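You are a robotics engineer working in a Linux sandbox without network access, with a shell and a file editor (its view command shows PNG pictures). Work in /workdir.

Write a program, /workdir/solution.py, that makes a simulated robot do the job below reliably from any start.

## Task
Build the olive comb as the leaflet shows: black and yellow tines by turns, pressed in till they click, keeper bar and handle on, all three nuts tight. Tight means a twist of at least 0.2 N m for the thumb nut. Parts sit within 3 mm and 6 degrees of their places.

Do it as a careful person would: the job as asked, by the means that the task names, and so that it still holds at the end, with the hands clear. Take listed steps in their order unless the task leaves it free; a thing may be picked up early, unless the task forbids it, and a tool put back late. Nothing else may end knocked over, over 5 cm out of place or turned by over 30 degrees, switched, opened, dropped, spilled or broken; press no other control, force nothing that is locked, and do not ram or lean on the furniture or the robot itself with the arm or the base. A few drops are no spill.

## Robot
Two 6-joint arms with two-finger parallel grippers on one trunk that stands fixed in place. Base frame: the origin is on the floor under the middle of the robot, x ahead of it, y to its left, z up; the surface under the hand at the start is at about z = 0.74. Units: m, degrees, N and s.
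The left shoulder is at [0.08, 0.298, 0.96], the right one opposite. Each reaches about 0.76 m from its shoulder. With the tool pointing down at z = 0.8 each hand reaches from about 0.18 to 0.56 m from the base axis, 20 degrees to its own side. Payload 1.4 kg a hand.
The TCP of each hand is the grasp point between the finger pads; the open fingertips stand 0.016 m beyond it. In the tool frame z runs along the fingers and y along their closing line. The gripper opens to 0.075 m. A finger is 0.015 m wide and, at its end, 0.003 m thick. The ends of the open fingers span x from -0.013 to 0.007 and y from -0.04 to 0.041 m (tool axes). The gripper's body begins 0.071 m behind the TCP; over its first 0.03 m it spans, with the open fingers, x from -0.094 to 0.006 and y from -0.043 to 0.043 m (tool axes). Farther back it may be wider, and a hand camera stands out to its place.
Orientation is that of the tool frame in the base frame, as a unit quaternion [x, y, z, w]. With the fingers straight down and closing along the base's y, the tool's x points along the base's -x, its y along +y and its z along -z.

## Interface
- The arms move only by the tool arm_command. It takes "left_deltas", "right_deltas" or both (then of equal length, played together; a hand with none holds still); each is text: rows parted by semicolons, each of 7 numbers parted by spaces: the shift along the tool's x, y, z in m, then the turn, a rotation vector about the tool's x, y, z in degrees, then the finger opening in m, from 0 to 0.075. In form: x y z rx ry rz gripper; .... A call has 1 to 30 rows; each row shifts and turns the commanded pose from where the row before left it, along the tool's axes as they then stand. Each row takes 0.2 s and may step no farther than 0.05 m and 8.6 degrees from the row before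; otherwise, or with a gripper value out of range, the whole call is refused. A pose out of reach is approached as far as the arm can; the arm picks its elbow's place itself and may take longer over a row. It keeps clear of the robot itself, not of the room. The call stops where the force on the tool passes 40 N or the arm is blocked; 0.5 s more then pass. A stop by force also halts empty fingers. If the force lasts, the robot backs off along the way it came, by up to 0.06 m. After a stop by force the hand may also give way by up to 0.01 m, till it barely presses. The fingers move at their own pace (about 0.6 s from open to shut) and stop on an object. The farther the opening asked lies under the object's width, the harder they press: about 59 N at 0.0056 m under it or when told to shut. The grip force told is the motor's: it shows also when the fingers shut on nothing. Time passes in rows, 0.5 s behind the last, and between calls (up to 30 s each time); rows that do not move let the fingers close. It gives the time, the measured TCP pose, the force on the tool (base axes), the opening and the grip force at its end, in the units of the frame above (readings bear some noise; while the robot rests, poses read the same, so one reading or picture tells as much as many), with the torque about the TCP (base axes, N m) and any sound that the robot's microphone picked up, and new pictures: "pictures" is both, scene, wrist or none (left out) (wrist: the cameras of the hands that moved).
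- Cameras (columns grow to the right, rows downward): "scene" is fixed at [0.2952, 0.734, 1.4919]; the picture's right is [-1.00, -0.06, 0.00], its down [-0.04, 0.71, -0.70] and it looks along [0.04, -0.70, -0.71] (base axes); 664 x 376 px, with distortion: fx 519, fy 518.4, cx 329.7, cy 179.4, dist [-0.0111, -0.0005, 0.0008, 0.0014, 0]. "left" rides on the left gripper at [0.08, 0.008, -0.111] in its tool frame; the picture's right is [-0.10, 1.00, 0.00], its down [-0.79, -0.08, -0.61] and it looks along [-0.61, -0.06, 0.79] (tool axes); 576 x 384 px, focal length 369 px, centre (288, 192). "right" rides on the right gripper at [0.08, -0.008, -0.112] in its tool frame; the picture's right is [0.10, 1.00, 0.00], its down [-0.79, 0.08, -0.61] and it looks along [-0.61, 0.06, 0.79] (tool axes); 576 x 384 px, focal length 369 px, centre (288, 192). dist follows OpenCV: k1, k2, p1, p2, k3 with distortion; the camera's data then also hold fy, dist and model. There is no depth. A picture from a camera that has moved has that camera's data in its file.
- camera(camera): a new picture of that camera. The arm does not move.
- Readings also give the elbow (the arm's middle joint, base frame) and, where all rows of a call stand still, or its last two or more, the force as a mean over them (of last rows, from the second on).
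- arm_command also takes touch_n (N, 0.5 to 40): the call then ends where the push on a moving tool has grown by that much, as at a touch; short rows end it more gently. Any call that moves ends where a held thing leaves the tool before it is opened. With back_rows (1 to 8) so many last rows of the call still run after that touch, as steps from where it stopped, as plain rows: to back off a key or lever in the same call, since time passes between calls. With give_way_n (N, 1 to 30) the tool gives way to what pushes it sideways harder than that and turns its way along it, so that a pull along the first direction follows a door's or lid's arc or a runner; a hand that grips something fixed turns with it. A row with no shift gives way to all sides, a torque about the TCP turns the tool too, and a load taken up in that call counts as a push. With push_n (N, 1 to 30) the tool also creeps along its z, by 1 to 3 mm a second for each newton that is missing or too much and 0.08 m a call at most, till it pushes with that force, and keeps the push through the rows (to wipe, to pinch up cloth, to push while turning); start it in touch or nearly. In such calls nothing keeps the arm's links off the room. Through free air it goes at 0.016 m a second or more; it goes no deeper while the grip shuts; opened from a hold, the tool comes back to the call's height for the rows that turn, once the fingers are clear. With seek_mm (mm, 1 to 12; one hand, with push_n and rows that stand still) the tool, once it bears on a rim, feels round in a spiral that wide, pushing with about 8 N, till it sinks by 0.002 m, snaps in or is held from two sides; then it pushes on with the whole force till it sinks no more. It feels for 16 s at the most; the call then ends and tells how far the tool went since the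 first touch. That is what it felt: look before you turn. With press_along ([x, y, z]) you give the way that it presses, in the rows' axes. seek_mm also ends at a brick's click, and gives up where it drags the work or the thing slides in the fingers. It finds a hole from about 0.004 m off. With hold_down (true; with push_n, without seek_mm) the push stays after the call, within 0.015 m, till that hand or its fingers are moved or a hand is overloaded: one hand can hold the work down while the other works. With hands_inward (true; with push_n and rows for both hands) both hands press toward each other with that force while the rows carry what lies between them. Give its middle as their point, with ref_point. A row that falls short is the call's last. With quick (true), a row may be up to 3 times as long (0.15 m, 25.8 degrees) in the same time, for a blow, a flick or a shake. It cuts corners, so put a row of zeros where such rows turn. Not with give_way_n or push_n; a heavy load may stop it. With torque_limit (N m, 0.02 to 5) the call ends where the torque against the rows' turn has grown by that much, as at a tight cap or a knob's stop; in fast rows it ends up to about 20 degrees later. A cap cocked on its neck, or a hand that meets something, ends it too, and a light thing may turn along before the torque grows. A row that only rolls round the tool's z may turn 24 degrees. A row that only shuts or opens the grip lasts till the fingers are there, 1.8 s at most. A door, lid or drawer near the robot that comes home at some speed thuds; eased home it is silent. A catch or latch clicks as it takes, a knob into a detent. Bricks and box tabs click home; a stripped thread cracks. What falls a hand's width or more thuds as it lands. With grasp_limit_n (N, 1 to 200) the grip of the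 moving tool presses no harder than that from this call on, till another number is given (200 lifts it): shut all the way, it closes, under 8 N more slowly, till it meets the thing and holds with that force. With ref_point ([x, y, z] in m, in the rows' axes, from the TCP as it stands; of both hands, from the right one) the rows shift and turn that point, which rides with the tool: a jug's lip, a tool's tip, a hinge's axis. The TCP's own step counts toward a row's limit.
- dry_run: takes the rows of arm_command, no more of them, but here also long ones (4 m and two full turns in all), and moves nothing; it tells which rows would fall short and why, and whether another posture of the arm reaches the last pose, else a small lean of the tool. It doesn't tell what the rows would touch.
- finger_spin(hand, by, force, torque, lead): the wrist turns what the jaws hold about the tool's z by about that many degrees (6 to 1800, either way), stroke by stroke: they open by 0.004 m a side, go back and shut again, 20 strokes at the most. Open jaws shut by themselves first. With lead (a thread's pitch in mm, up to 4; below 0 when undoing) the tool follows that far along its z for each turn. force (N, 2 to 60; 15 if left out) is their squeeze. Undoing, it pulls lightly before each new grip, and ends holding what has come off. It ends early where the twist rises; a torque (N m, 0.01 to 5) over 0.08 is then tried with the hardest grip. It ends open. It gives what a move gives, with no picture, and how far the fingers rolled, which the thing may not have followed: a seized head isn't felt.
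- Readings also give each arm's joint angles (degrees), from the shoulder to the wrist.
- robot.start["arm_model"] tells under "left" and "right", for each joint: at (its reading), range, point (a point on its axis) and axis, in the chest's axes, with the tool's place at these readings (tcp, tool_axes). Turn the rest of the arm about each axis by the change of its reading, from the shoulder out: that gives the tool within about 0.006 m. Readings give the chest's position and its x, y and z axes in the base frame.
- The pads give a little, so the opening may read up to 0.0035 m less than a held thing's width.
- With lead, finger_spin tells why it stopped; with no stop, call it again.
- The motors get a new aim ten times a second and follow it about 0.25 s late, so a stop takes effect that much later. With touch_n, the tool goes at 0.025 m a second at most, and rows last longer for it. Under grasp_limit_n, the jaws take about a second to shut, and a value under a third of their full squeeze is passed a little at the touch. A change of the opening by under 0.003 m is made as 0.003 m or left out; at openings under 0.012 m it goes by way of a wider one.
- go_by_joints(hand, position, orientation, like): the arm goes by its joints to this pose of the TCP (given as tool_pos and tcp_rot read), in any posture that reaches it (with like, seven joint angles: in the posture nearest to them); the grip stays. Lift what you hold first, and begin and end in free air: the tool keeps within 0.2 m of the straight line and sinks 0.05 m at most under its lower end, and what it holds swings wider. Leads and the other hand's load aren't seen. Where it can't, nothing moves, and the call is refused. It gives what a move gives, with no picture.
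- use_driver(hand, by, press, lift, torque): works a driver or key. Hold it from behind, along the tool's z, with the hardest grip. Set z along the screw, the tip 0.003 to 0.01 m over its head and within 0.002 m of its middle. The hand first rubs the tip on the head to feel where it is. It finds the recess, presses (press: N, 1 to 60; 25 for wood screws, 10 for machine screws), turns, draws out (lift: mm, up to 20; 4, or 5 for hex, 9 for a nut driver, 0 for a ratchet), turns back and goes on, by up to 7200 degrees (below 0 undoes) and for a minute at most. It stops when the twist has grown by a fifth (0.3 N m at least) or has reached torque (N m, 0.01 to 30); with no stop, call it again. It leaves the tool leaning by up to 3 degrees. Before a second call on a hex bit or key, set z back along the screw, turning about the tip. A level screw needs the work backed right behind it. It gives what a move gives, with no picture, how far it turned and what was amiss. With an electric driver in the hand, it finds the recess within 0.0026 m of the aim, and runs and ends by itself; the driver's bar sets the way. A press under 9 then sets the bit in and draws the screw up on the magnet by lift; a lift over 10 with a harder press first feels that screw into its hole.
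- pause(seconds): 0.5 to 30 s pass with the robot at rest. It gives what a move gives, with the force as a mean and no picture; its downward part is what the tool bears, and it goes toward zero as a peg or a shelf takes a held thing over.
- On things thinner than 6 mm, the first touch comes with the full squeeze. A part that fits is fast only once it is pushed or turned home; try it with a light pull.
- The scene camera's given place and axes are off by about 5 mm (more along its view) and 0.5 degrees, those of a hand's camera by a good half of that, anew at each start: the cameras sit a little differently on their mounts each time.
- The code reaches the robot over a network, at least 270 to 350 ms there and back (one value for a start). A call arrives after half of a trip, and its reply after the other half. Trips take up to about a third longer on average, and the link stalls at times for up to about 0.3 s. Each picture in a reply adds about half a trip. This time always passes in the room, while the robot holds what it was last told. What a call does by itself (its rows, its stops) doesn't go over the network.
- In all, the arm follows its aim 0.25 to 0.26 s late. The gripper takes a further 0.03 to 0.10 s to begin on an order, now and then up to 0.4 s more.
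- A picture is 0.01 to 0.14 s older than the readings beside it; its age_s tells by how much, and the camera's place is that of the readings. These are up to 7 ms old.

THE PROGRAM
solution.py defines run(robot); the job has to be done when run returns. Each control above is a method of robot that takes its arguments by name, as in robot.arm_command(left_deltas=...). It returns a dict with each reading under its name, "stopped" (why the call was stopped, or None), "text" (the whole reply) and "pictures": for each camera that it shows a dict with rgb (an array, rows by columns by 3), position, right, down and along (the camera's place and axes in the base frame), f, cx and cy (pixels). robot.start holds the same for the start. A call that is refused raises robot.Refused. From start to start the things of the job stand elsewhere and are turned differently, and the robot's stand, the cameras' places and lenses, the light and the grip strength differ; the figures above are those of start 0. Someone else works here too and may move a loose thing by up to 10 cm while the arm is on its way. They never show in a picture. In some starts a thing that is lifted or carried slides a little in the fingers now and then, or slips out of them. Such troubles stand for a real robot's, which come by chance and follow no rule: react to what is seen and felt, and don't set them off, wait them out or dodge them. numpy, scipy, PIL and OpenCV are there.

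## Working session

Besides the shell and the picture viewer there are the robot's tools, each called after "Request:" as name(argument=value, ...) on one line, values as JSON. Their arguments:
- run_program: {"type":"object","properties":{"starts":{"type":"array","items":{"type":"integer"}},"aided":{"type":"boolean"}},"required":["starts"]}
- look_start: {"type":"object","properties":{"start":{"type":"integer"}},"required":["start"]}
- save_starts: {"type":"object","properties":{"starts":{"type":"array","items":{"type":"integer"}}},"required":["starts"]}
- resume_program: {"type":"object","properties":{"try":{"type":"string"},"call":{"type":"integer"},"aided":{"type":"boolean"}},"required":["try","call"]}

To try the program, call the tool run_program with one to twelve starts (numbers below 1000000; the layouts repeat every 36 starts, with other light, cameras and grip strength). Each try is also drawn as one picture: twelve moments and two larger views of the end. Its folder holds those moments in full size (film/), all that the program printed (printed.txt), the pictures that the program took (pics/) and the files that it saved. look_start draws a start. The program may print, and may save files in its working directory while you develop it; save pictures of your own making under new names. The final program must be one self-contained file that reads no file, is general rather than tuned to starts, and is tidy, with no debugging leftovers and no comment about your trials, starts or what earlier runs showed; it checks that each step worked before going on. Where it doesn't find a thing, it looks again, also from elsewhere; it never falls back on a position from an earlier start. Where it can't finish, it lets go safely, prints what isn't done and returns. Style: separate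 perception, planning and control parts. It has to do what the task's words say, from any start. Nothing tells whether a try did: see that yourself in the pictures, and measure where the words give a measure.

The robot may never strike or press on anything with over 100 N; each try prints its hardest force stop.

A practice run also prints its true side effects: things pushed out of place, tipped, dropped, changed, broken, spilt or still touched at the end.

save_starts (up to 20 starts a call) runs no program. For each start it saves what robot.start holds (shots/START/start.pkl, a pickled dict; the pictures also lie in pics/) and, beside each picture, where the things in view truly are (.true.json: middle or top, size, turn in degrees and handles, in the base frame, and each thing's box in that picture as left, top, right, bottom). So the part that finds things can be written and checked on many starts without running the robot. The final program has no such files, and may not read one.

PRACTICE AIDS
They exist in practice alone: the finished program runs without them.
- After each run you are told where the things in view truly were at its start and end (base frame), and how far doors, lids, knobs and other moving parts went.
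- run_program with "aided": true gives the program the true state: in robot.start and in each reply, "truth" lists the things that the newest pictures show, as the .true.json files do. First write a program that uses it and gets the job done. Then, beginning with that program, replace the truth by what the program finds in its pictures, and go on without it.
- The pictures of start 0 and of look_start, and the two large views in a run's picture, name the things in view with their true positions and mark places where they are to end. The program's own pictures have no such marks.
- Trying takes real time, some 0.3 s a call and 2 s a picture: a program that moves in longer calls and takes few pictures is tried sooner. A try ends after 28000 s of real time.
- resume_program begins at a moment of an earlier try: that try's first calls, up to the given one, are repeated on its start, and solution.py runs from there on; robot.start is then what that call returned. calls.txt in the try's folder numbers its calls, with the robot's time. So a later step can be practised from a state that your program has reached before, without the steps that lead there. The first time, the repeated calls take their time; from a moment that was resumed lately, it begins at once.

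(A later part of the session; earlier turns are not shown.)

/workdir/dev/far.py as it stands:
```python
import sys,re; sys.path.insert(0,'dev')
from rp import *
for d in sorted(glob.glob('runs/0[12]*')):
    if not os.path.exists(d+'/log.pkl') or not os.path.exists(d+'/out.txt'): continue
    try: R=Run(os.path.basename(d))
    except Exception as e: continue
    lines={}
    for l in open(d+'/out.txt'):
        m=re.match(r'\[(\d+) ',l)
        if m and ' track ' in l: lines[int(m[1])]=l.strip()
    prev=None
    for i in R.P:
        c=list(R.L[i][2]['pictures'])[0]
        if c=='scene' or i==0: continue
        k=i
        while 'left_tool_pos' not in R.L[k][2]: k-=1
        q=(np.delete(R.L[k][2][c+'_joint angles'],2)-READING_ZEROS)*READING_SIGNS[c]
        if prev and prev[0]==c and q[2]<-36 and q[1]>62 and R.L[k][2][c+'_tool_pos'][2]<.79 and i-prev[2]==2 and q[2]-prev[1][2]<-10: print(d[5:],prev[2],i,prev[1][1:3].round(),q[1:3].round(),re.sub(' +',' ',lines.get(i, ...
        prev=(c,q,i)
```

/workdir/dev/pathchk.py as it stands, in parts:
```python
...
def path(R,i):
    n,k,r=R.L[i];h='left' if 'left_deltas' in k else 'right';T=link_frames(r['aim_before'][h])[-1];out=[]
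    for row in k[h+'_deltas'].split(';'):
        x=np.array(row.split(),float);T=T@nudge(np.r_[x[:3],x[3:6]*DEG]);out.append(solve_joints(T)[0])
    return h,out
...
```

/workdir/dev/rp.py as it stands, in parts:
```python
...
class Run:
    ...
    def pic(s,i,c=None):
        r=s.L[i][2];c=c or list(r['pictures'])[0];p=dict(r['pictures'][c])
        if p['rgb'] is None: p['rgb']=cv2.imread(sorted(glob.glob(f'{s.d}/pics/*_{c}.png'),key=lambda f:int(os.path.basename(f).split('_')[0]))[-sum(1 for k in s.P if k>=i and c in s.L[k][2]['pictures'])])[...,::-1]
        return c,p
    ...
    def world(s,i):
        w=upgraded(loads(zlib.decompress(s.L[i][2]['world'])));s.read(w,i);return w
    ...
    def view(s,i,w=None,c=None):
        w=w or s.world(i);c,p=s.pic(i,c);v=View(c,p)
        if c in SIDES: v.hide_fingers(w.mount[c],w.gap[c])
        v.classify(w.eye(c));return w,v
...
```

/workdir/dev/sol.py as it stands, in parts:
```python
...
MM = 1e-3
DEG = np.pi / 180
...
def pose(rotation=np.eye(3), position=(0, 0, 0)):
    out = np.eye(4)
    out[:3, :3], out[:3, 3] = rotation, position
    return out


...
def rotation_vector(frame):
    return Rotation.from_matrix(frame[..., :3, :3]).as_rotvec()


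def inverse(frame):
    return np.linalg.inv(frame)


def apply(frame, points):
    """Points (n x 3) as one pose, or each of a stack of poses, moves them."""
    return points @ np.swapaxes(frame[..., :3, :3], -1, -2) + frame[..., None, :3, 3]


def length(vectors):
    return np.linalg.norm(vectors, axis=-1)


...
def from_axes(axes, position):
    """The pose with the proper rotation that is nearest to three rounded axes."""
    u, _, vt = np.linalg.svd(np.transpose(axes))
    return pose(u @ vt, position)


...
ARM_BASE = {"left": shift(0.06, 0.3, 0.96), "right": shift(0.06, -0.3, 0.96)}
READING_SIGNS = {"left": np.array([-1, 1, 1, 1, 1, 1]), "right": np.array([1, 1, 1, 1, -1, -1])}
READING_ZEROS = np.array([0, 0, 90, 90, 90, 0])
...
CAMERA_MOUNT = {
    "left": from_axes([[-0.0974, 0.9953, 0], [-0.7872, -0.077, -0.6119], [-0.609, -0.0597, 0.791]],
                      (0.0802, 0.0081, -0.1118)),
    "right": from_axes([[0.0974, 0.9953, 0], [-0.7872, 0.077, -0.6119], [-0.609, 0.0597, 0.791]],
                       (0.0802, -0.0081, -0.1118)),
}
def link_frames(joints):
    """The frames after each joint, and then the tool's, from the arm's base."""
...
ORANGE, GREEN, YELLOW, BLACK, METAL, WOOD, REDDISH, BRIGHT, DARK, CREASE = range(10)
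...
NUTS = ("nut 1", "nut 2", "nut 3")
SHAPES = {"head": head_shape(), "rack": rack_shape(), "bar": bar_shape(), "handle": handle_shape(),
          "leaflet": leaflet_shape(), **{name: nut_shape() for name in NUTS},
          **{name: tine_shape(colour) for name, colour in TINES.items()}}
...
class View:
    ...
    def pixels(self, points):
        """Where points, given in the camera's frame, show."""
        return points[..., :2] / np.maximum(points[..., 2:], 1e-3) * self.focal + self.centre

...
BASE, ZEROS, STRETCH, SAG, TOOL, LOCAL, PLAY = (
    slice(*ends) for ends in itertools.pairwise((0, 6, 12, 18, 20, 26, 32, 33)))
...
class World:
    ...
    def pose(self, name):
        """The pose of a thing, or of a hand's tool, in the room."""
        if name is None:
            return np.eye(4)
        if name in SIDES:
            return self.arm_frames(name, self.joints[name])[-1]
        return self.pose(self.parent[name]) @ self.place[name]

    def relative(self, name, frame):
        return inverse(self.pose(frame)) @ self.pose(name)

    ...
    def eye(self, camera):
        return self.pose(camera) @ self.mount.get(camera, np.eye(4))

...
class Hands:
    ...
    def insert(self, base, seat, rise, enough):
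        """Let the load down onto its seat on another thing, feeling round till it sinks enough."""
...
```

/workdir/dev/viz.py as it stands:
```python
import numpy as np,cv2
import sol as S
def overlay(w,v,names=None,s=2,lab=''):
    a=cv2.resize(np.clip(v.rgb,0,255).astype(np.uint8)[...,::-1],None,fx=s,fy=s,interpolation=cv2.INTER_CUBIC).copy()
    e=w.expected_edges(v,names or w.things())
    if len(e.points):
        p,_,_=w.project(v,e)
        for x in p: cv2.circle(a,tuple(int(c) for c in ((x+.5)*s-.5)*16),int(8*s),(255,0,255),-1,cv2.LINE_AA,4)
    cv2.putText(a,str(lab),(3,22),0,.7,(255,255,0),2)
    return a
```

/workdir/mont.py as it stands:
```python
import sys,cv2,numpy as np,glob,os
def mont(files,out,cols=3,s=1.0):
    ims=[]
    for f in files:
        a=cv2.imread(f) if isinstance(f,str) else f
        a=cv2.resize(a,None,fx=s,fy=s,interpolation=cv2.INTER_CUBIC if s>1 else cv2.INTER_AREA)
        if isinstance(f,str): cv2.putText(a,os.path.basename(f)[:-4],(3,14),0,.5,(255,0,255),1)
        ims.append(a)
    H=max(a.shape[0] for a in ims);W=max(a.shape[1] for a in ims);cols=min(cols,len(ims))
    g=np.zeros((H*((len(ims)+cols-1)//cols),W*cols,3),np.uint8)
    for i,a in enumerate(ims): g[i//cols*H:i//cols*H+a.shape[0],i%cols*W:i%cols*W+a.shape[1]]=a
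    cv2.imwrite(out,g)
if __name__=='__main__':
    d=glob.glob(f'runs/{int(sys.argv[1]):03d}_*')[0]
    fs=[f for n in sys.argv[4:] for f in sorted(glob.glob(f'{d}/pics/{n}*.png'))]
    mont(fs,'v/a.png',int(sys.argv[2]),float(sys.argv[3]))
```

View /workdir/v/a.png

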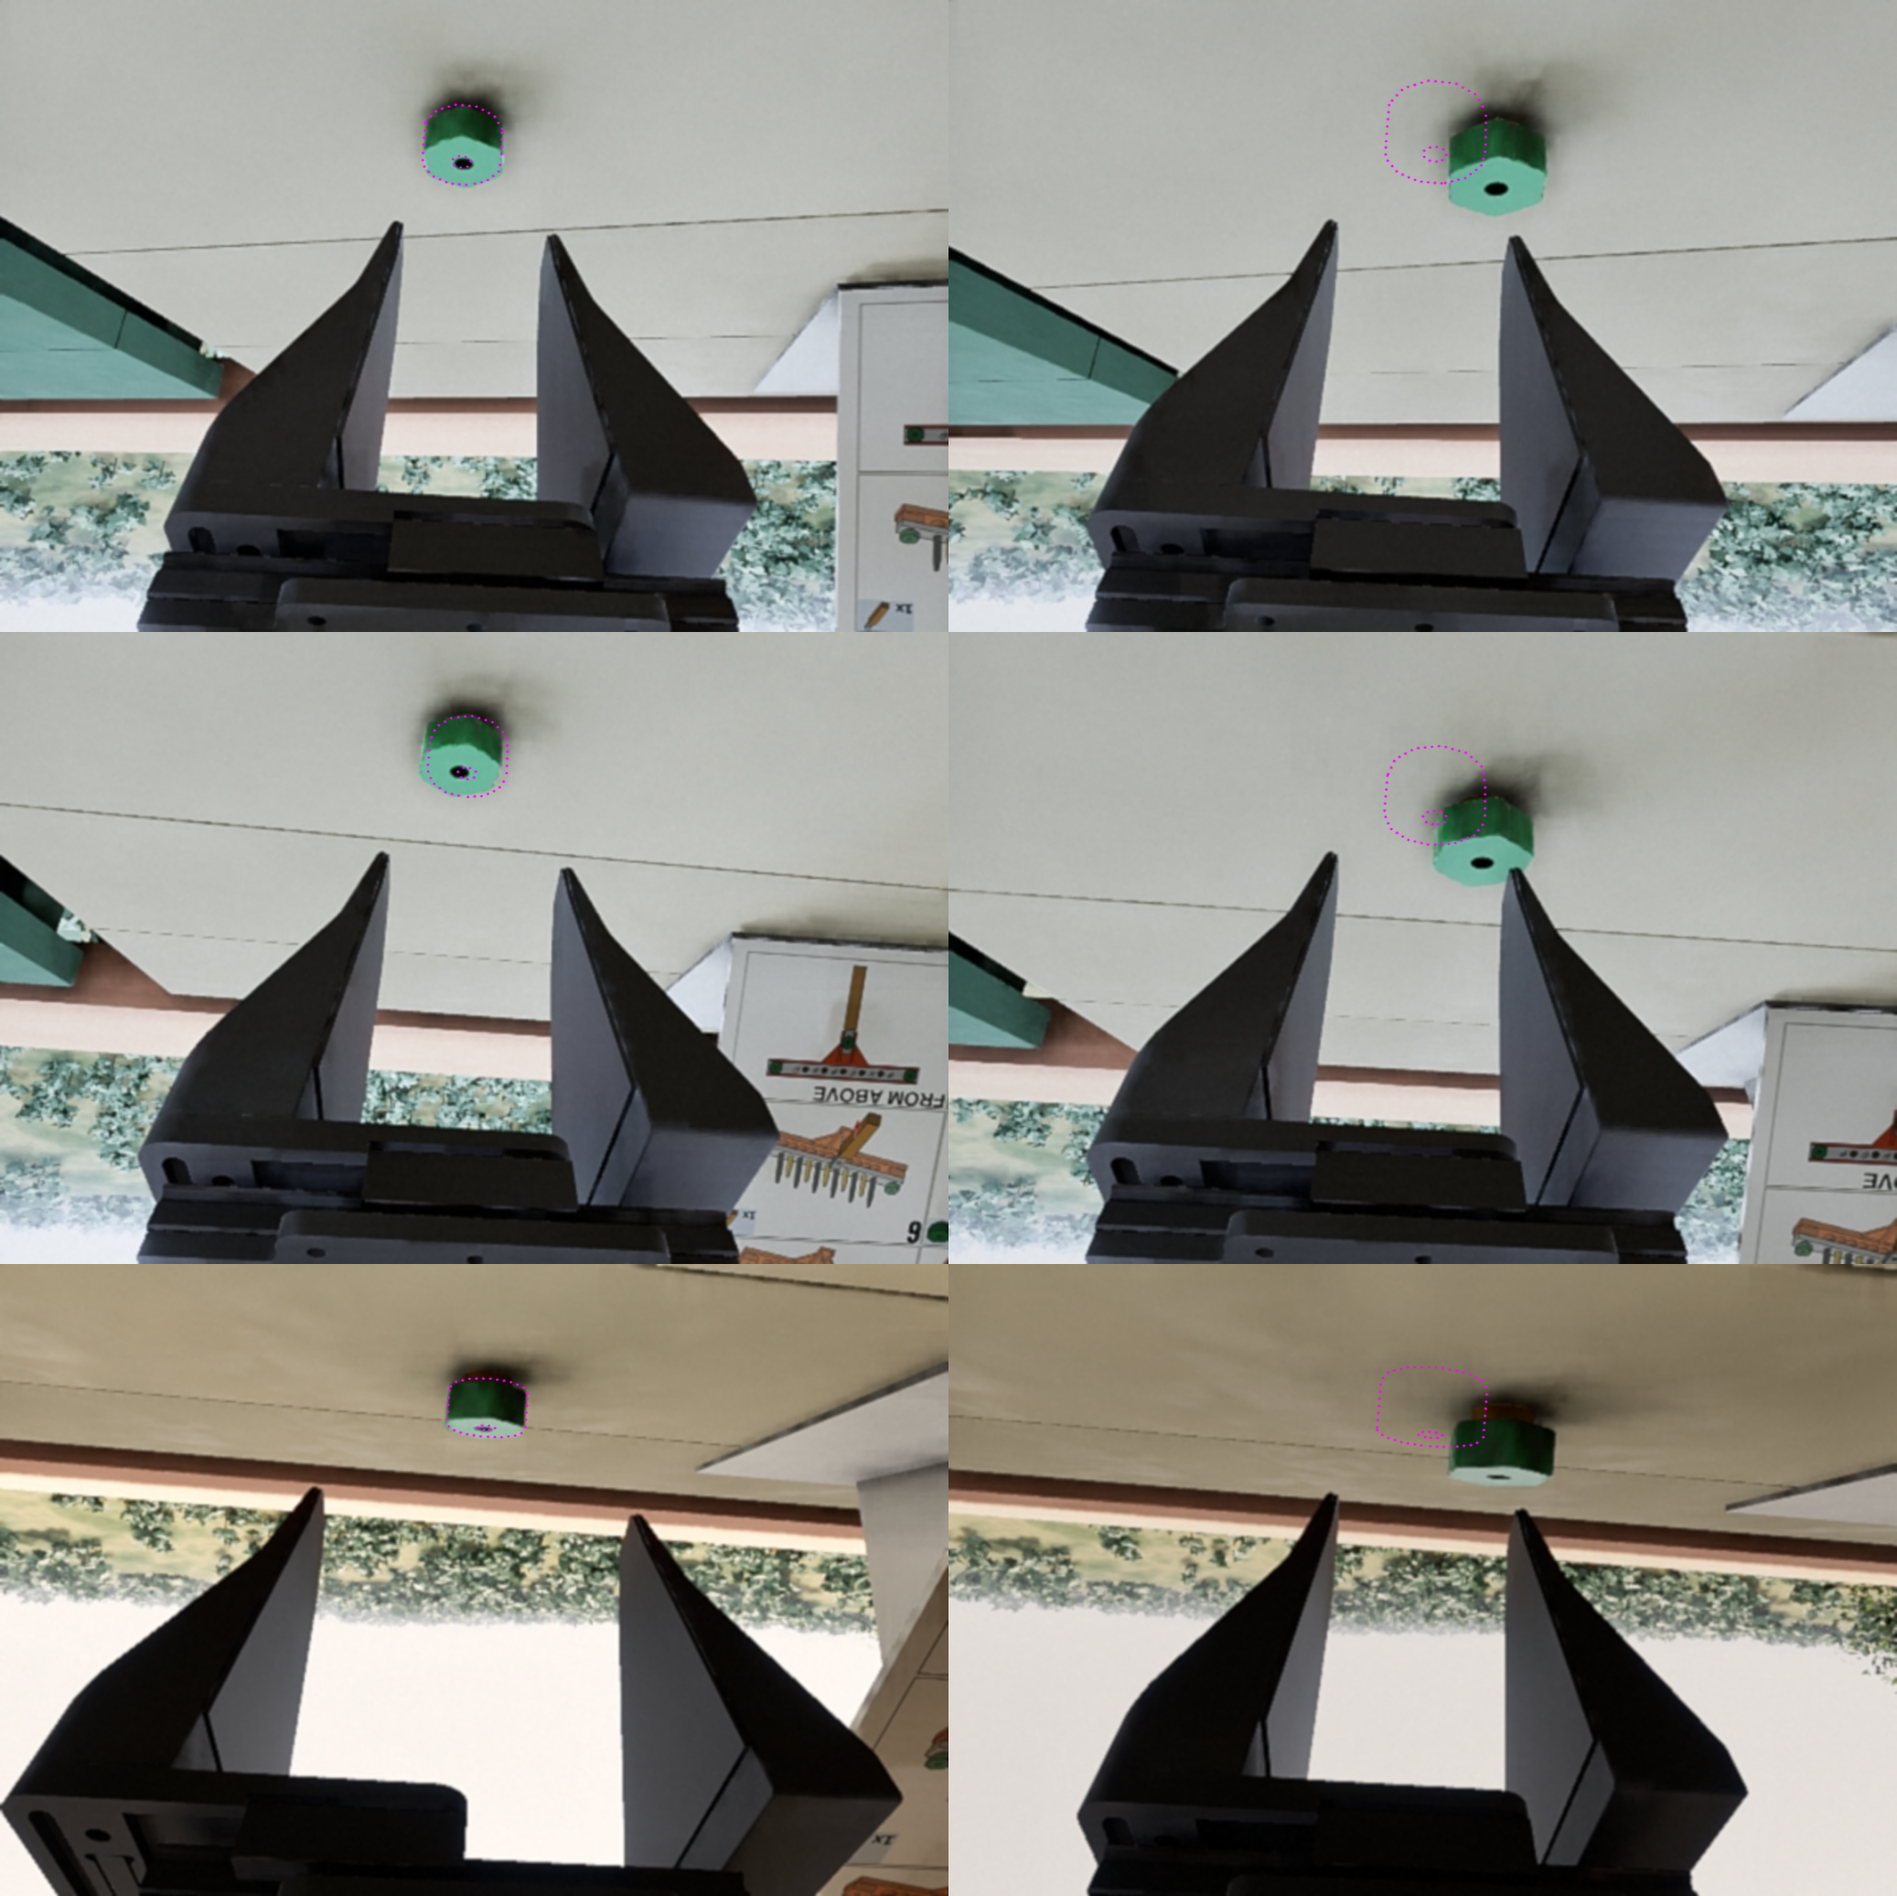

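```bash
cd /workdir && export OMP_NUM_THREADS=1 && cat > dev/q1.py <<'E'
import sys; sys.path.insert(0,'dev')
from rp import *
for run,ids in (('023_start44',(440,442,446,448)),('023_start106',(45,47))):
    R=Run(run)
    for i in ids:
        w=R.world(i); c,p=R.pic(i)
        T=ARM_BASE[c]@link_frames(w.joints[c])[-1]
        E=from_axes([p['right'],p['down'],p['along']],p['position'])
        d=inverse(T@CAMERA_MOUNT[c])@E
        print(i,d[:3,3]/MM,rotation_vector(d)/DEG,p.get('age_s'),[ (t['name'],t['centre'],t.get('box')) for t in R.L[i][2].get('truth',[]) if 'nut' in t['name']], w.pose('nut 1' if '44' in run else 'nut 2')[:3,3]*1000)
    print(w.errors['right'][BASE]/np.r_[[MM]*3,[DEG]*3],w.errors['right'][ZEROS]/DEG,w.errors['right'][SAG]/DEG)
print(R.L[47][2]['truth'][:2])
E
python dev/q1.py; python dev/far.py | cut -c1-150 | tail -40
```

```text
440 [ 0.83 -0.19 -0.59] [-0.01  0.04 -0.03] 0.028 [('thumb nut', [0.548, -0.184, 0.789], None), ('thumb nut', [0.419, 0.071, 0.789], None)] [ 658.46 -436.93  740.  ]
442 [ 0.81 -0.25 -1.06] [ 0.01  0.06 -0.04] 0.03 [('thumb nut', [0.548, -0.184, 0.789], None), ('thumb nut', [0.419, 0.071, 0.789], None)] [ 658.61 -436.92  740.  ]
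446 [ 1.29  0.06 -0.67] [ 0.04  0.06 -0.04] 0.045 [('thumb nut', [0.548, -0.184, 0.789], None), ('thumb nut', [0.419, 0.071, 0.789], None)] [ 659.48 -434.56  740.  ]
448 [ 1.45  0.36 -0.76] [-0.06  0.13 -0.08] 0.03 [('thumb nut', [0.548, -0.184, 0.789], None), ('thumb nut', [0.419, 0.071, 0.789], None)] [ 659.58 -435.84  740.  ]
[ 4.01  1.21 -2.25  0.03 -1.   -0.11] [-0.3   0.42  0.5   1.84  0.67  1.4 ] [0.03 0.08]
45 [ 0.98 -0.45 -0.81] [ 0.09  0.01 -0.09] 0.042 [('thumb nut', [0.613, -0.125, 0.748], None), ('thumb nut', [0.77, -0.214, 0.748], None)] [ 762.23 -218.1   740.  ]
47 [ 0.13  0.08 -0.37] [ 0.03  0.04 -0.02] 0.045 [('thumb nut', [0.613, -0.125, 0.748], None), ('thumb nut', [0.77, -0.214, 0.748], None)] [ 762.96 -218.26  740.  ]
[ 8.07  4.89 -3.64 -0.27 -0.9  -0.02] [-0.05  0.15  0.58  3.98 -2.02 -3.12] [0.03 0.02]
[{'name': 'comb head', 'centre': [0.592, 0.082, 0.767], 'size': [0.32, 0.104, 0.053], 'yaw': 92.0, 'tilt': 0, 'foot_top_z': [0.74, 0.793]}, {'name': 'keeper bar', 'centre': [0.345, -0.212, 0.746], 'size': [0.32, 0.024, 0.012], 'yaw': 102.0, 'tilt': 0, 'foot_top_z': [0.74, 0.752]}]
015_start40 307 309 [ 55. -29.] [ 72. -46.] ] track right nut 3 False 0/64 0/64 [-0. 0. 0.] [-0. -0. 0.] arm [0. 0. 0.]
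015_start42 59 61 [ 57. -16.] [ 78. -47.]  track right nut 1 True 37/53 42/50 [4.7 1.6 0. ] [-0. 0. -0.] arm [-0. -0. -0.2]
015_start42 70 72 [ 57. -16.] [ 75. -41.]  track right nut 3 True 28/51 48/50 [10.6 1.3 -0. ] [-0. 0. 0.] arm [-0.1 -0.1 0.7]
015_start42 76 78 [ 57. -16.] [ 75. -42.]  track right nut 3 True 26/51 45/48 [10.8 1. -0. ] [-0. 0. -0.] arm [-0.1 0. -0. ]
015_start42 88 90 [ 57. -16.] [ 75. -41.]  track right nut 3 True 34/51 46/48 [11. 0.8 -0. ] [-0. 0. -0.] arm [-0.1 0. 0.1]
015_start42 94 96 [ 57. -16.] [ 75. -41.]  track right nut 3 True 36/51 43/48 [ 9.5 0.6 -0. ] [-0. 0. -0.] arm [-0.1 -0. 0.3]
015_start44 68 70 [ 52. -17.] [ 70. -38.]  track right nut 2 True 52/58 [ 0. -0.4 0. ] [ 0. 0. -0.] arm [-0.2 0.5 -0.3]
015_start44 440 442 [ 52. -24.] [ 69. -40.] 3] track left nut 1 True 61/61 [0.2 0.2 0. ] [0. 0. 0.] arm [-1.1 -0.4 -0.2]
015_start44 758 760 [ 58. -34.] [ 77. -60.] 2] track right nut 3 False 0/62 7/61 [ 0. -0. 0.] [-0. 0. -0.] arm [0. 0. 0.]
015_start45 416 418 [ 59. -36.] [ 79. -61.] 9] track right nut 3 True 64/64 [-0.1 -0.4 0. ] [ 0. 0. -0.] arm [-0.5 0.5 -0.8]
015_start46 266 268 [ 57. -30.] [ 74. -50.] ] track right nut 1 True 54/63 [0.2 0.2 0. ] [ 0. 0. -0.] arm [-0.1 -0.8 -0.9]
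018_start54 114 116 [ 60. -40.] [ 72. -52.] ] track left bar True 368/370 [-0.4 -0.1 -0. ] [-0. 0. 0.1] arm [-1.7 -0.3 0.4]
018_start54 326 328 [ 38. -29.] [ 80. -65.] ] track right handle None 13/212 69/207 [-0. 0. 0.] [ 0. 0. -0.] arm [0. 0. 0.]
018_start60 84 86 [ 56. -13.] [ 74. -40.]  track right nut 2 True 35/50 50/50 [ 3.4 -2.4 -0. ] [0. 0. 0.] arm [-0.1 -0. 0.3]
018_start63 127 129 [ 52. -25.] [ 66. -37.] ] track left bar True 378/380 [ 0.6 -0.3 0. ] [-0. 0. 0.2] arm [-0.7 -0.3 2.1]
019_start106 114 116 [ 60. -42.] [ 75. -56.] ] track left bar True 382/382 [-0. 0. 0.] [-0. 0. -0.] arm [-0.2 -0.4 -0.1]
019_start90 82 84 [ 56. -24.] [ 68. -37.]  track right handle True 123/165 154/167 [0.1 3.5 0. ] [ 0. -0. 0.9] arm [ 0. 0. -1.3]
019_start90 146 148 [ 62. -44.] [ 76. -58.] ] track right bar True 15/367 290/368 [-2.5 6.9 0. ] [ 0. -0. 0.6] arm [ 0.1 0.7 -2.8]
021_start104 265 267 [ 53. -24.] [ 70. -42.] ] track right nut 3 True 63/63 [ 0.1 -0.4 0. ] [ 0. 0. -0.] arm [-0.3 0.7 -0.8]
021_start106 68 70 [ 59. -20.] [ 83. -58.]  track right nut 1 False 0/53 2/53 [ 0. -0. 0.] [-0. 0. 0.] arm [0. 0. 0.]
021_start106 106 108 [ 55. -11.] [ 74. -38.] ] track right nut 1 False 7/51 7/51 [-0. 0. 0.] [-0. -0. 0.] arm [0. 0. 0.]
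021_start106 122 124 [ 55. -11.] [ 74. -40.] ] track right nut 1 False 9/52 7/51 [-0. 0. 0.] [-0. -0. -0.] arm [0. 0. 0.]
021_start106 130 132 [ 58. -18.] [ 76. -47.] ] track right nut 1 False 2/54 2/55 [0. 0. 0.] [-0. 0. -0.] arm [0. 0. 0.]
021_start106 138 140 [ 59. -24.] [ 81. -58.] ] track right nut 1 False 4/59 7/59 [0. 0. 0.] [ 0. 0. -0.] arm [0. 0. 0.]
021_start106 154 156 [ 57. -15.] [ 76. -45.] ] track right nut 1 False 2/52 5/52 [-0. 0. 0.] [-0. -0. -0.] arm [0. 0. 0.]
021_start44 69 71 [ 52. -16.] [ 69. -37.]  track right nut 2 True 51/57 [ 0.3 -0.2 -0. ] [ 0. 0. -0.] arm [-0.1 1. 0.3]
021_start44 793 795 [ 59. -34.] [ 77. -61.] 8] track right nut 3 False 3/62 5/62 [-0. 0. 0.] [ 0. -0. -0.] arm [0. 0. 0.]
021_start44 801 803 [ 58. -25.] [ 71. -40.] 0] track right nut 3 True 38/57 37/57 [-0.1 -0.1 -0. ] [-0. 0. -0.] arm [0.1 0.1 0.2]
021_start50 54 56 [ 56. -14.] [ 73. -37.]  track right nut 1 None 0/0 0/0 [0. 0. 0.] [-0. -0. 0.] arm [0. 0. 0.]
021_start51 71 73 [ 55. -10.] [ 74. -38.]  track right nut 3 True 53/53 [ 0.7 -0.3 -0. ] [-0. 0. -0.] arm [-0.1 0.6 0.3]
021_start51 252 254 [ 53. -27.] [ 65. -38.] ] track left bar True 372/374 [ 0. -0. -0.] [-0. 0. 0.] arm [-0.1 -0.1 0. ]
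021_start54 56 58 [ 56. -24.] [ 69. -39.]  track right handle True 160/175 [-1.3 1.9 0. ] [-0. -0. -0.] arm [ 1.3 -0.9 -2.3]
021_start54 111 113 [ 56. -16.] [ 75. -43.] ] track right nut 3 True 31/53 43/50 [ 9.7 4.1 -0. ] [-0. 0. -0.] arm [-0.1 -0.1 -0. ]
021_start54 119 121 [ 60. -21.] [ 78. -47.] ] track right nut 3 False 2/51 12/51 [-0. 0. 0.] [-0. -0. 0.] arm [0. 0. 0.]
021_start54 127 129 [ 60. -23.] [ 78. -50.] ] track right nut 3 False 10/54 10/54 [ 0. -0. 0.] [0. 0. 0.] arm [0. 0. 0.]
021_start59 1387 1389 [ 57. -31.] [ 73. -49.] 53] track right nut 3 True 60/62 [ 0.1 -0. 0. ] [ 0. 0. -0.] arm [-0.2 0.3 -0.4]
021_start60 55 57 [ 58. -17.] [ 76. -45.]  track right nut 1 None 23/50 24/50 [0. 0. 0.] [-0. -0. 0.] arm [0. 0. 0.]
021_start60 550 552 [ 56. -12.] [ 75. -42.] 1] track right nut 2 True 31/51 34/51 [ 0.2 -0.1 0. ] [-0. 0. 0.] arm [ 0.1 0.7 -0.5]
023_start54 55 57 [ 56. -24.] [ 67. -40.]  track right handle True 166/177 [-1.2 0.5 0. ] [ 0. -0. 0.1] arm [ 0.9 -2.5 -1.2]
023_start90 78 80 [ 58. -21.] [ 75. -52.]  track right nut 3 True 10/34 28/36 [ 8.2 -2.1 0. ] [ 0. -0. -0.] arm [-0.5 0.5 -1.7]
```

```bash
cd /workdir && export OMP_NUM_THREADS=1 && cat > dev/q2.py <<'E'
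import sys,re; sys.path.insert(0,'dev')
from rp import *
rows=[]
for d in sorted(glob.glob('runs/0[12]*')):
    if not os.path.exists(d+'/log.pkl') or not os.path.exists(d+'/out.txt') or d<'runs/015': continue
    try: R=Run(os.path.basename(d))
    except Exception as e: continue
    cnt=0
    for i in R.P:
        c=list(R.L[i][2]['pictures'])[0]
        if c=='scene' or i==0: continue
        k=i
        while 'left_tool_pos' not in R.L[k][2]: k-=1
        q=(np.delete(R.L[k][2][c+'_joint angles'],2)-READING_ZEROS)*READING_SIGNS[c]
        if q[1]<62: continue
        try: w,v=R.view(i)
        except Exception as e: continue
        for n in NUTS:
            if n not in w.place or w.parent[n] is not None: continue
            p=apply(inverse(w.eye(c))@w.pose(n),SHAPES[n].solids[1].corners)
            if p[:,2].mean()>0.2 or p[:,2].min()<0.05 or length(w.relative(n,c)[:3,3])>0.07: continue
            m=np.zeros(v.hidden.shape,np.uint8); cv2.fillConvexPoly(m,cv2.convexHull(v.pixels(p).round().astype(np.int32)),1); m[v.hidden>0]=0
            g=((v.maps[GREEN]>0.5)&(v.hidden==0)).astype(np.uint8)
            nn,lab,st,cen=cv2.connectedComponentsWithStats(g)
            pc=np.argwhere(m).mean(0)[::-1]
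            ok=[j for j in range(1,nn) if st[j,4]>500 and length(cen[j]-pc)<90]
            if not ok: continue
            j=min(ok,key=lambda j:length(cen[j]-pc))
            cnt+=1
            if cnt<=5: print(d[5:],i,c[0],q.round(),((cen[j]-pc)*p[:,2].mean()/v.focal/MM).round(), R.L[k][2][c+'_contact_force'])
E
python dev/q2.py
```

```text
015_start36 61 r [ 20.  62. -22. -79.  -3.  -7.] [-2.  0.] [-4.4, -1.9, 0.7]
015_start36 390 l [-52.  65. -36. -32.  -0.  -6.] [-1. -0.] [-1.3, 2.3, 0.8]
015_start38 41 r [-33.  67. -28. -89.  -1.  -0.] [ 4. -0.] [-2.5, 1.5, 1.9]
015_start39 614 r [ -6.  65. -37. -32.  -2. -67.] [ 1. -1.] [11.0, -0.2, -1.0]
015_start40 315 r [  0.  68. -42. -48.   0.  -1.] [-0.  0.] [-1.0, -0.3, 0.6]
015_start40 439 r [-12.  63. -32. -43.  -1.  -4.] [ 0. -0.] [1.2, -0.6, 2.1]
015_start40 718 r [-17.  62. -27. -67.   1.   1.] [-1. -0.] [-1.1, -0.3, 1.1]
015_start41 274 l [-32.  70. -45. -28.  -1.  45.] [-1.  0.] [-1.7, 0.8, 1.4]
015_start41 406 r [  1.  64. -29. -66.   1.  -2.] [ 1. -2.] [-8.4, -0.1, 3.0]
015_start42 61 r [ -6.  78. -47. -79.  20.   9.] [1. 1.] [-4.6, 0.4, 1.4]
015_start42 72 r [-18.  75. -41. -79.  29.  17.] [-1.  0.] [-5.1, 0.9, 1.9]
015_start42 78 r [-18.  75. -42. -79.  28.  17.] [-1.  1.] [-4.3, 0.6, 1.1]
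015_start42 84 r [ -9.  72. -34. -86. -14. -17.] [1. 0.] [-12.9, 2.5, 3.2]
015_start42 90 r [-18.  75. -41. -79.  29.  17.] [-2.  1.] [6.4, -2.2, -2.2]
015_start44 70 r [  4.  70. -38. -74.  -3.  -4.] [ 0. -1.] [-1.5, -0.1, 0.7]
015_start44 442 l [-54.  69. -40. -58.  -2.  -7.] [ 1. -0.] [-2.0, 2.0, 1.9]
015_start44 760 r [-13.  77. -60. -52.  -2.  -3.] [16. 11.] [2.9, -0.7, 3.0]
015_start44 766 r [-12.  67. -32. -76.  -2.  -3.] [-0. -3.] [-1.8, -0.2, 0.7]
015_start44 777 r [-15.  62. -30. -55.  -1.  -2.] [-1. -0.] [-0.9, -0.5, 0.3]
015_start45 280 r [ 13.  69. -44. -46.   2.  -4.] [ 0. -0.] [-0.3, -0.3, 1.3]
015_start45 418 r [  8.  79. -61. -48.  -3. -12.] [-0.  0.] [15.5, 1.9, -2.7]
015_start46 268 r [ 14.  74. -50. -53.   0.  -0.] [2. 1.] [14.3, 3.8, -0.7]
015_start46 383 l [-49.  64. -34. -31.  -2. -58.] [ 0. -1.] [0.0, 0.5, 1.1]
018_start47 363 r [-15.  70. -46. -29.  -2.  41.] [ 1. -0.] [-0.2, -0.2, 0.9]
018_start54 134 l [-36.  66. -39. -51.  -0.   5.] [ 1. -1.] [-0.5, 1.3, 0.6]
018_start54 411 l [-54.  66. -35. -64.   2.   8.] [-0. -1.] [-1.9, 1.8, 1.6]
018_start59 62 r [  7.  66. -30. -77.  -4.  -5.] [-2. -0.] [1.7, -0.3, 0.7]
018_start59 62 r [  7.  66. -30. -77.  -4.  -5.] [-2. -3.] [1.7, -0.3, 0.7]
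018_start60 50 r [ -22.   79.  -30. -124.    4.  -90.] [ 0. -1.] [-3.5, 1.5, 1.9]
018_start60 78 r [-18.  73. -36. -88.   2.   0.] [ 0. -0.] [-14.1, 3.7, 3.7]
018_start60 86 r [-14.  74. -40. -85. -13. -11.] [-0. -0.] [-3.6, 1.5, 1.0]
018_start60 302 r [-22.  65. -33. -61.   3.   5.] [-0. -0.] [-3.2, 1.1, 1.4]
019_start106 46 r [   2.   77.  -24. -132.    6.  -87.] [ 2. -1.] [-3.3, 0.1, 1.9]
019_start90 44 r [  -6.   72.  -12. -131.    6.  -91.] [0. 1.] [-2.6, -0.1, 1.4]
019_start90 73 r [ 12.  65. -35. -36.   1.  -0.] [ 2. -0.] [0.5, 0.4, 1.0]
019_start90 119 r [ 13.  68. -40. -25. -19. -86.] [-2. -3.] [-6.1, -1.1, 1.9]
019_start90 171 r [ 17.  66. -36. -26.   1.  24.] [-4. -1.] [-12.1, -4.4, 0.8]
019_start96 45 r [   4.   76.  -23. -127.  -20.   84.] [1. 1.] [-8.7, -0.3, 5.4]
019_start96 56 r [ -22.   78.  -29. -124.    3.  -90.] [-0. -1.] [-5.5, 2.2, 3.2]
021_start104 267 r [  0.  70. -42. -59.   1.  -1.] [-1. -3.] [1.6, 0.0, -0.1]
021_start104 524 r [-11.  65. -29. -78.  -2.  -3.] [ 0. -2.] [0.4, 0.8, 1.1]
021_start104 566 r [-19.  63. -32. -33.   0.   4.] [0. 0.] [-2.7, 0.8, 0.7]
021_start104 833 r [ -15.   66.  -38.  -30.    0. -106.] [-0.  0.] [-8.1, 2.1, 1.3]
021_start106 62 r [  8.  81. -56. -85.  -4.  -1.] [18. 10.] [-8.1, -0.8, 4.0]
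021_start106 70 r [  5.  83. -58. -83.  10.  10.] [ 5. 12.] [-1.5, 0.0, 1.3]
021_start106 76 r [   2.   78.  -28. -131.    6.  -86.] [ 4. -5.] [-3.7, -1.6, 2.1]
021_start106 82 r [   2.   79.  -28. -131.    6.  -86.] [ 5. -4.] [-3.5, -1.3, 2.3]
021_start106 88 r [   2.   79.  -29. -130.    6.  -86.] [ 4. -4.] [-3.4, -0.1, 1.3]
021_start37 352 r [  4.  67. -39. -48.  -2.  -5.] [-1. -0.] [-0.6, 0.4, 2.0]
021_start38 64 r [-32.  67. -28. -89.  -1.  -0.] [3. 0.] [-1.9, 1.0, 2.6]
021_start38 738 r [-24.  67. -39. -49.   1.   6.] [1. 1.] [-0.2, -0.6, 0.2]
021_start44 71 r [  4.  69. -37. -75.  -3.  -4.] [-0. -2.] [-7.1, -0.7, 1.6]
021_start44 795 r [-12.  77. -61. -51.  -1.  -3.] [16. 10.] [-1.0, 0.1, 4.8]
021_start44 803 r [-20.  71. -40. -69.  34.  38.] [ 0. -2.] [-1.6, 0.0, 0.5]
021_start44 814 r [-14.  65. -37. -31.  -1.  -2.] [ 0. -0.] [-2.7, 0.0, 1.3]
021_start45 537 r [  8.  65. -28. -77.  -4. -12.] [1. 2.] [-0.4, 0.0, 1.3]
021_start45 838 r [  0.  68. -39. -51. -20. -47.] [ 2. -1.] [-16.7, -1.6, 2.5]
021_start50 69 r [ -8.  72. -35. -90.  -4.  -1.] [ 0. -1.] [-4.5, 0.7, 1.7]
021_start50 291 r [-50.  66. -38. -49.   2.   7.] [1. 0.] [0.7, 0.2, 1.4]
021_start50 461 r [-17.  64. -33. -32.   1.   6.] [1. 0.] [-0.1, -0.4, 1.3]
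021_start50 720 r [-32.  66. -35. -62.   2.   5.] [ 1. -1.] [2.5, -2.4, 0.2]
021_start51 46 r [   1.   81.  -33. -122.    4.  -89.] [-0.  0.] [-15.0, -0.1, 6.7]
021_start51 73 r [  4.  74. -38. -86.   9.   7.] [-1. -0.] [-3.4, -0.3, 1.7]
021_start51 282 r [  9.  64. -32. -49.   2.   6.] [-0.  0.] [0.4, -0.4, 1.4]
021_start54 45 r [ 12.  64. -34. -36.   2.  -1.] [-1.  0.] [-13.4, -2.7, 1.2]
021_start54 113 r [ -1.  75. -43. -76.   1.  -2.] [2. 2.] [-17.4, 1.1, 3.7]
021_start54 121 r [  5.  78. -47. -74. -27. -26.] [3. 4.] [-4.7, -0.1, 1.1]
021_start54 129 r [ -7.  78. -50. -73.  31.  21.] [10. 14.] [-6.9, 0.9, 2.5]
021_start54 137 r [  2.  72. -35. -84. -13. -14.] [1. 2.] [-4.0, 0.1, 1.6]
021_start59 60 r [  7.  66. -29. -78.  -4.  -5.] [-2. -3.] [0.4, 1.0, 1.8]
021_start59 1389 r [ -9.  73. -49. -55.  -2.  -5.] [-0. -3.] [-1.2, 0.8, 0.7]
021_start60 46 r [ -22.   79.  -30. -125.    4.  -90.] [-1. -1.] [-11.5, 3.6, 6.3]
021_start60 57 r [ -8.  76. -45. -81.  18.  14.] [-0. -1.] [-3.6, -0.6, 1.6]
021_start60 552 r [-21.  75. -42. -83.  15.  12.] [-1. -0.] [-4.5, 0.8, 1.3]
022_start45 309 r [  6.  65. -28. -77.   7.   1.] [ 1. -0.] [-0.6, -0.2, 1.6]
023_start106 47 r [  8.  77. -53. -81.  -4.  -2.] [17. 10.] [-10.7, -1.4, 3.0]
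023_start106 55 r [  5.  78. -54. -80.  11.   9.] [12. 11.] [-2.4, -0.7, 0.2]
023_start106 63 r [  8.  77. -53. -82.  -4.  -2.] [17. 10.] [-5.5, -0.8, 0.3]
023_start106 71 r [  5.  78. -53. -81.  11.   9.] [12. 10.] [-18.0, -0.3, 2.4]
023_start106 79 r [  8.  77. -54. -81.  -4.  -2.] [17. 11.] [12.4, 1.9, -0.8]
023_start38 47 r [-32.  64. -29. -84.  -1.  -0.] [1. 0.] [-4.5, 4.2, 0.4]
023_start38 427 r [-46.  62. -39. -46.  -3.  -1.] [-1. -1.] [-9.6, 12.1, 1.1]
023_start44 73 r [  4.  66. -38. -70.  -3.  -4.] [-1.  1.] [-0.5, -0.1, 1.2]
023_start44 442 r [-13.  74. -59. -48.  -2.  -3.] [16.  9.] [-4.4, 0.8, 1.3]
023_start44 448 r [-14.  77. -64. -45.   6.  11.] [12. 12.] [-13.5, 3.5, 1.2]
023_start44 454 r [-11.  78. -66. -42. -10. -17.] [22.  8.] [-1.5, 0.7, 0.1]
023_start44 460 r [-14.  80. -72. -40.   7.  11.] [15. 17.] [-0.5, 0.1, 0.6]
023_start54 45 r [ 12.  63. -38. -30.   1.  -0.] [0. 2.] [14.6, 2.7, -1.7]
023_start54 104 r [ -4.  68. -36. -80.  16.  10.] [3. 1.] [-0.4, -0.1, 0.9]
023_start90 45 r [ 12.  63. -39. -30.   2.  -0.] [1. 1.] [14.5, 2.3, -1.7]
023_start90 80 r [  2.  75. -52. -66. -11. -14.] [-4.  8.] [11.2, 0.9, -2.0]
```

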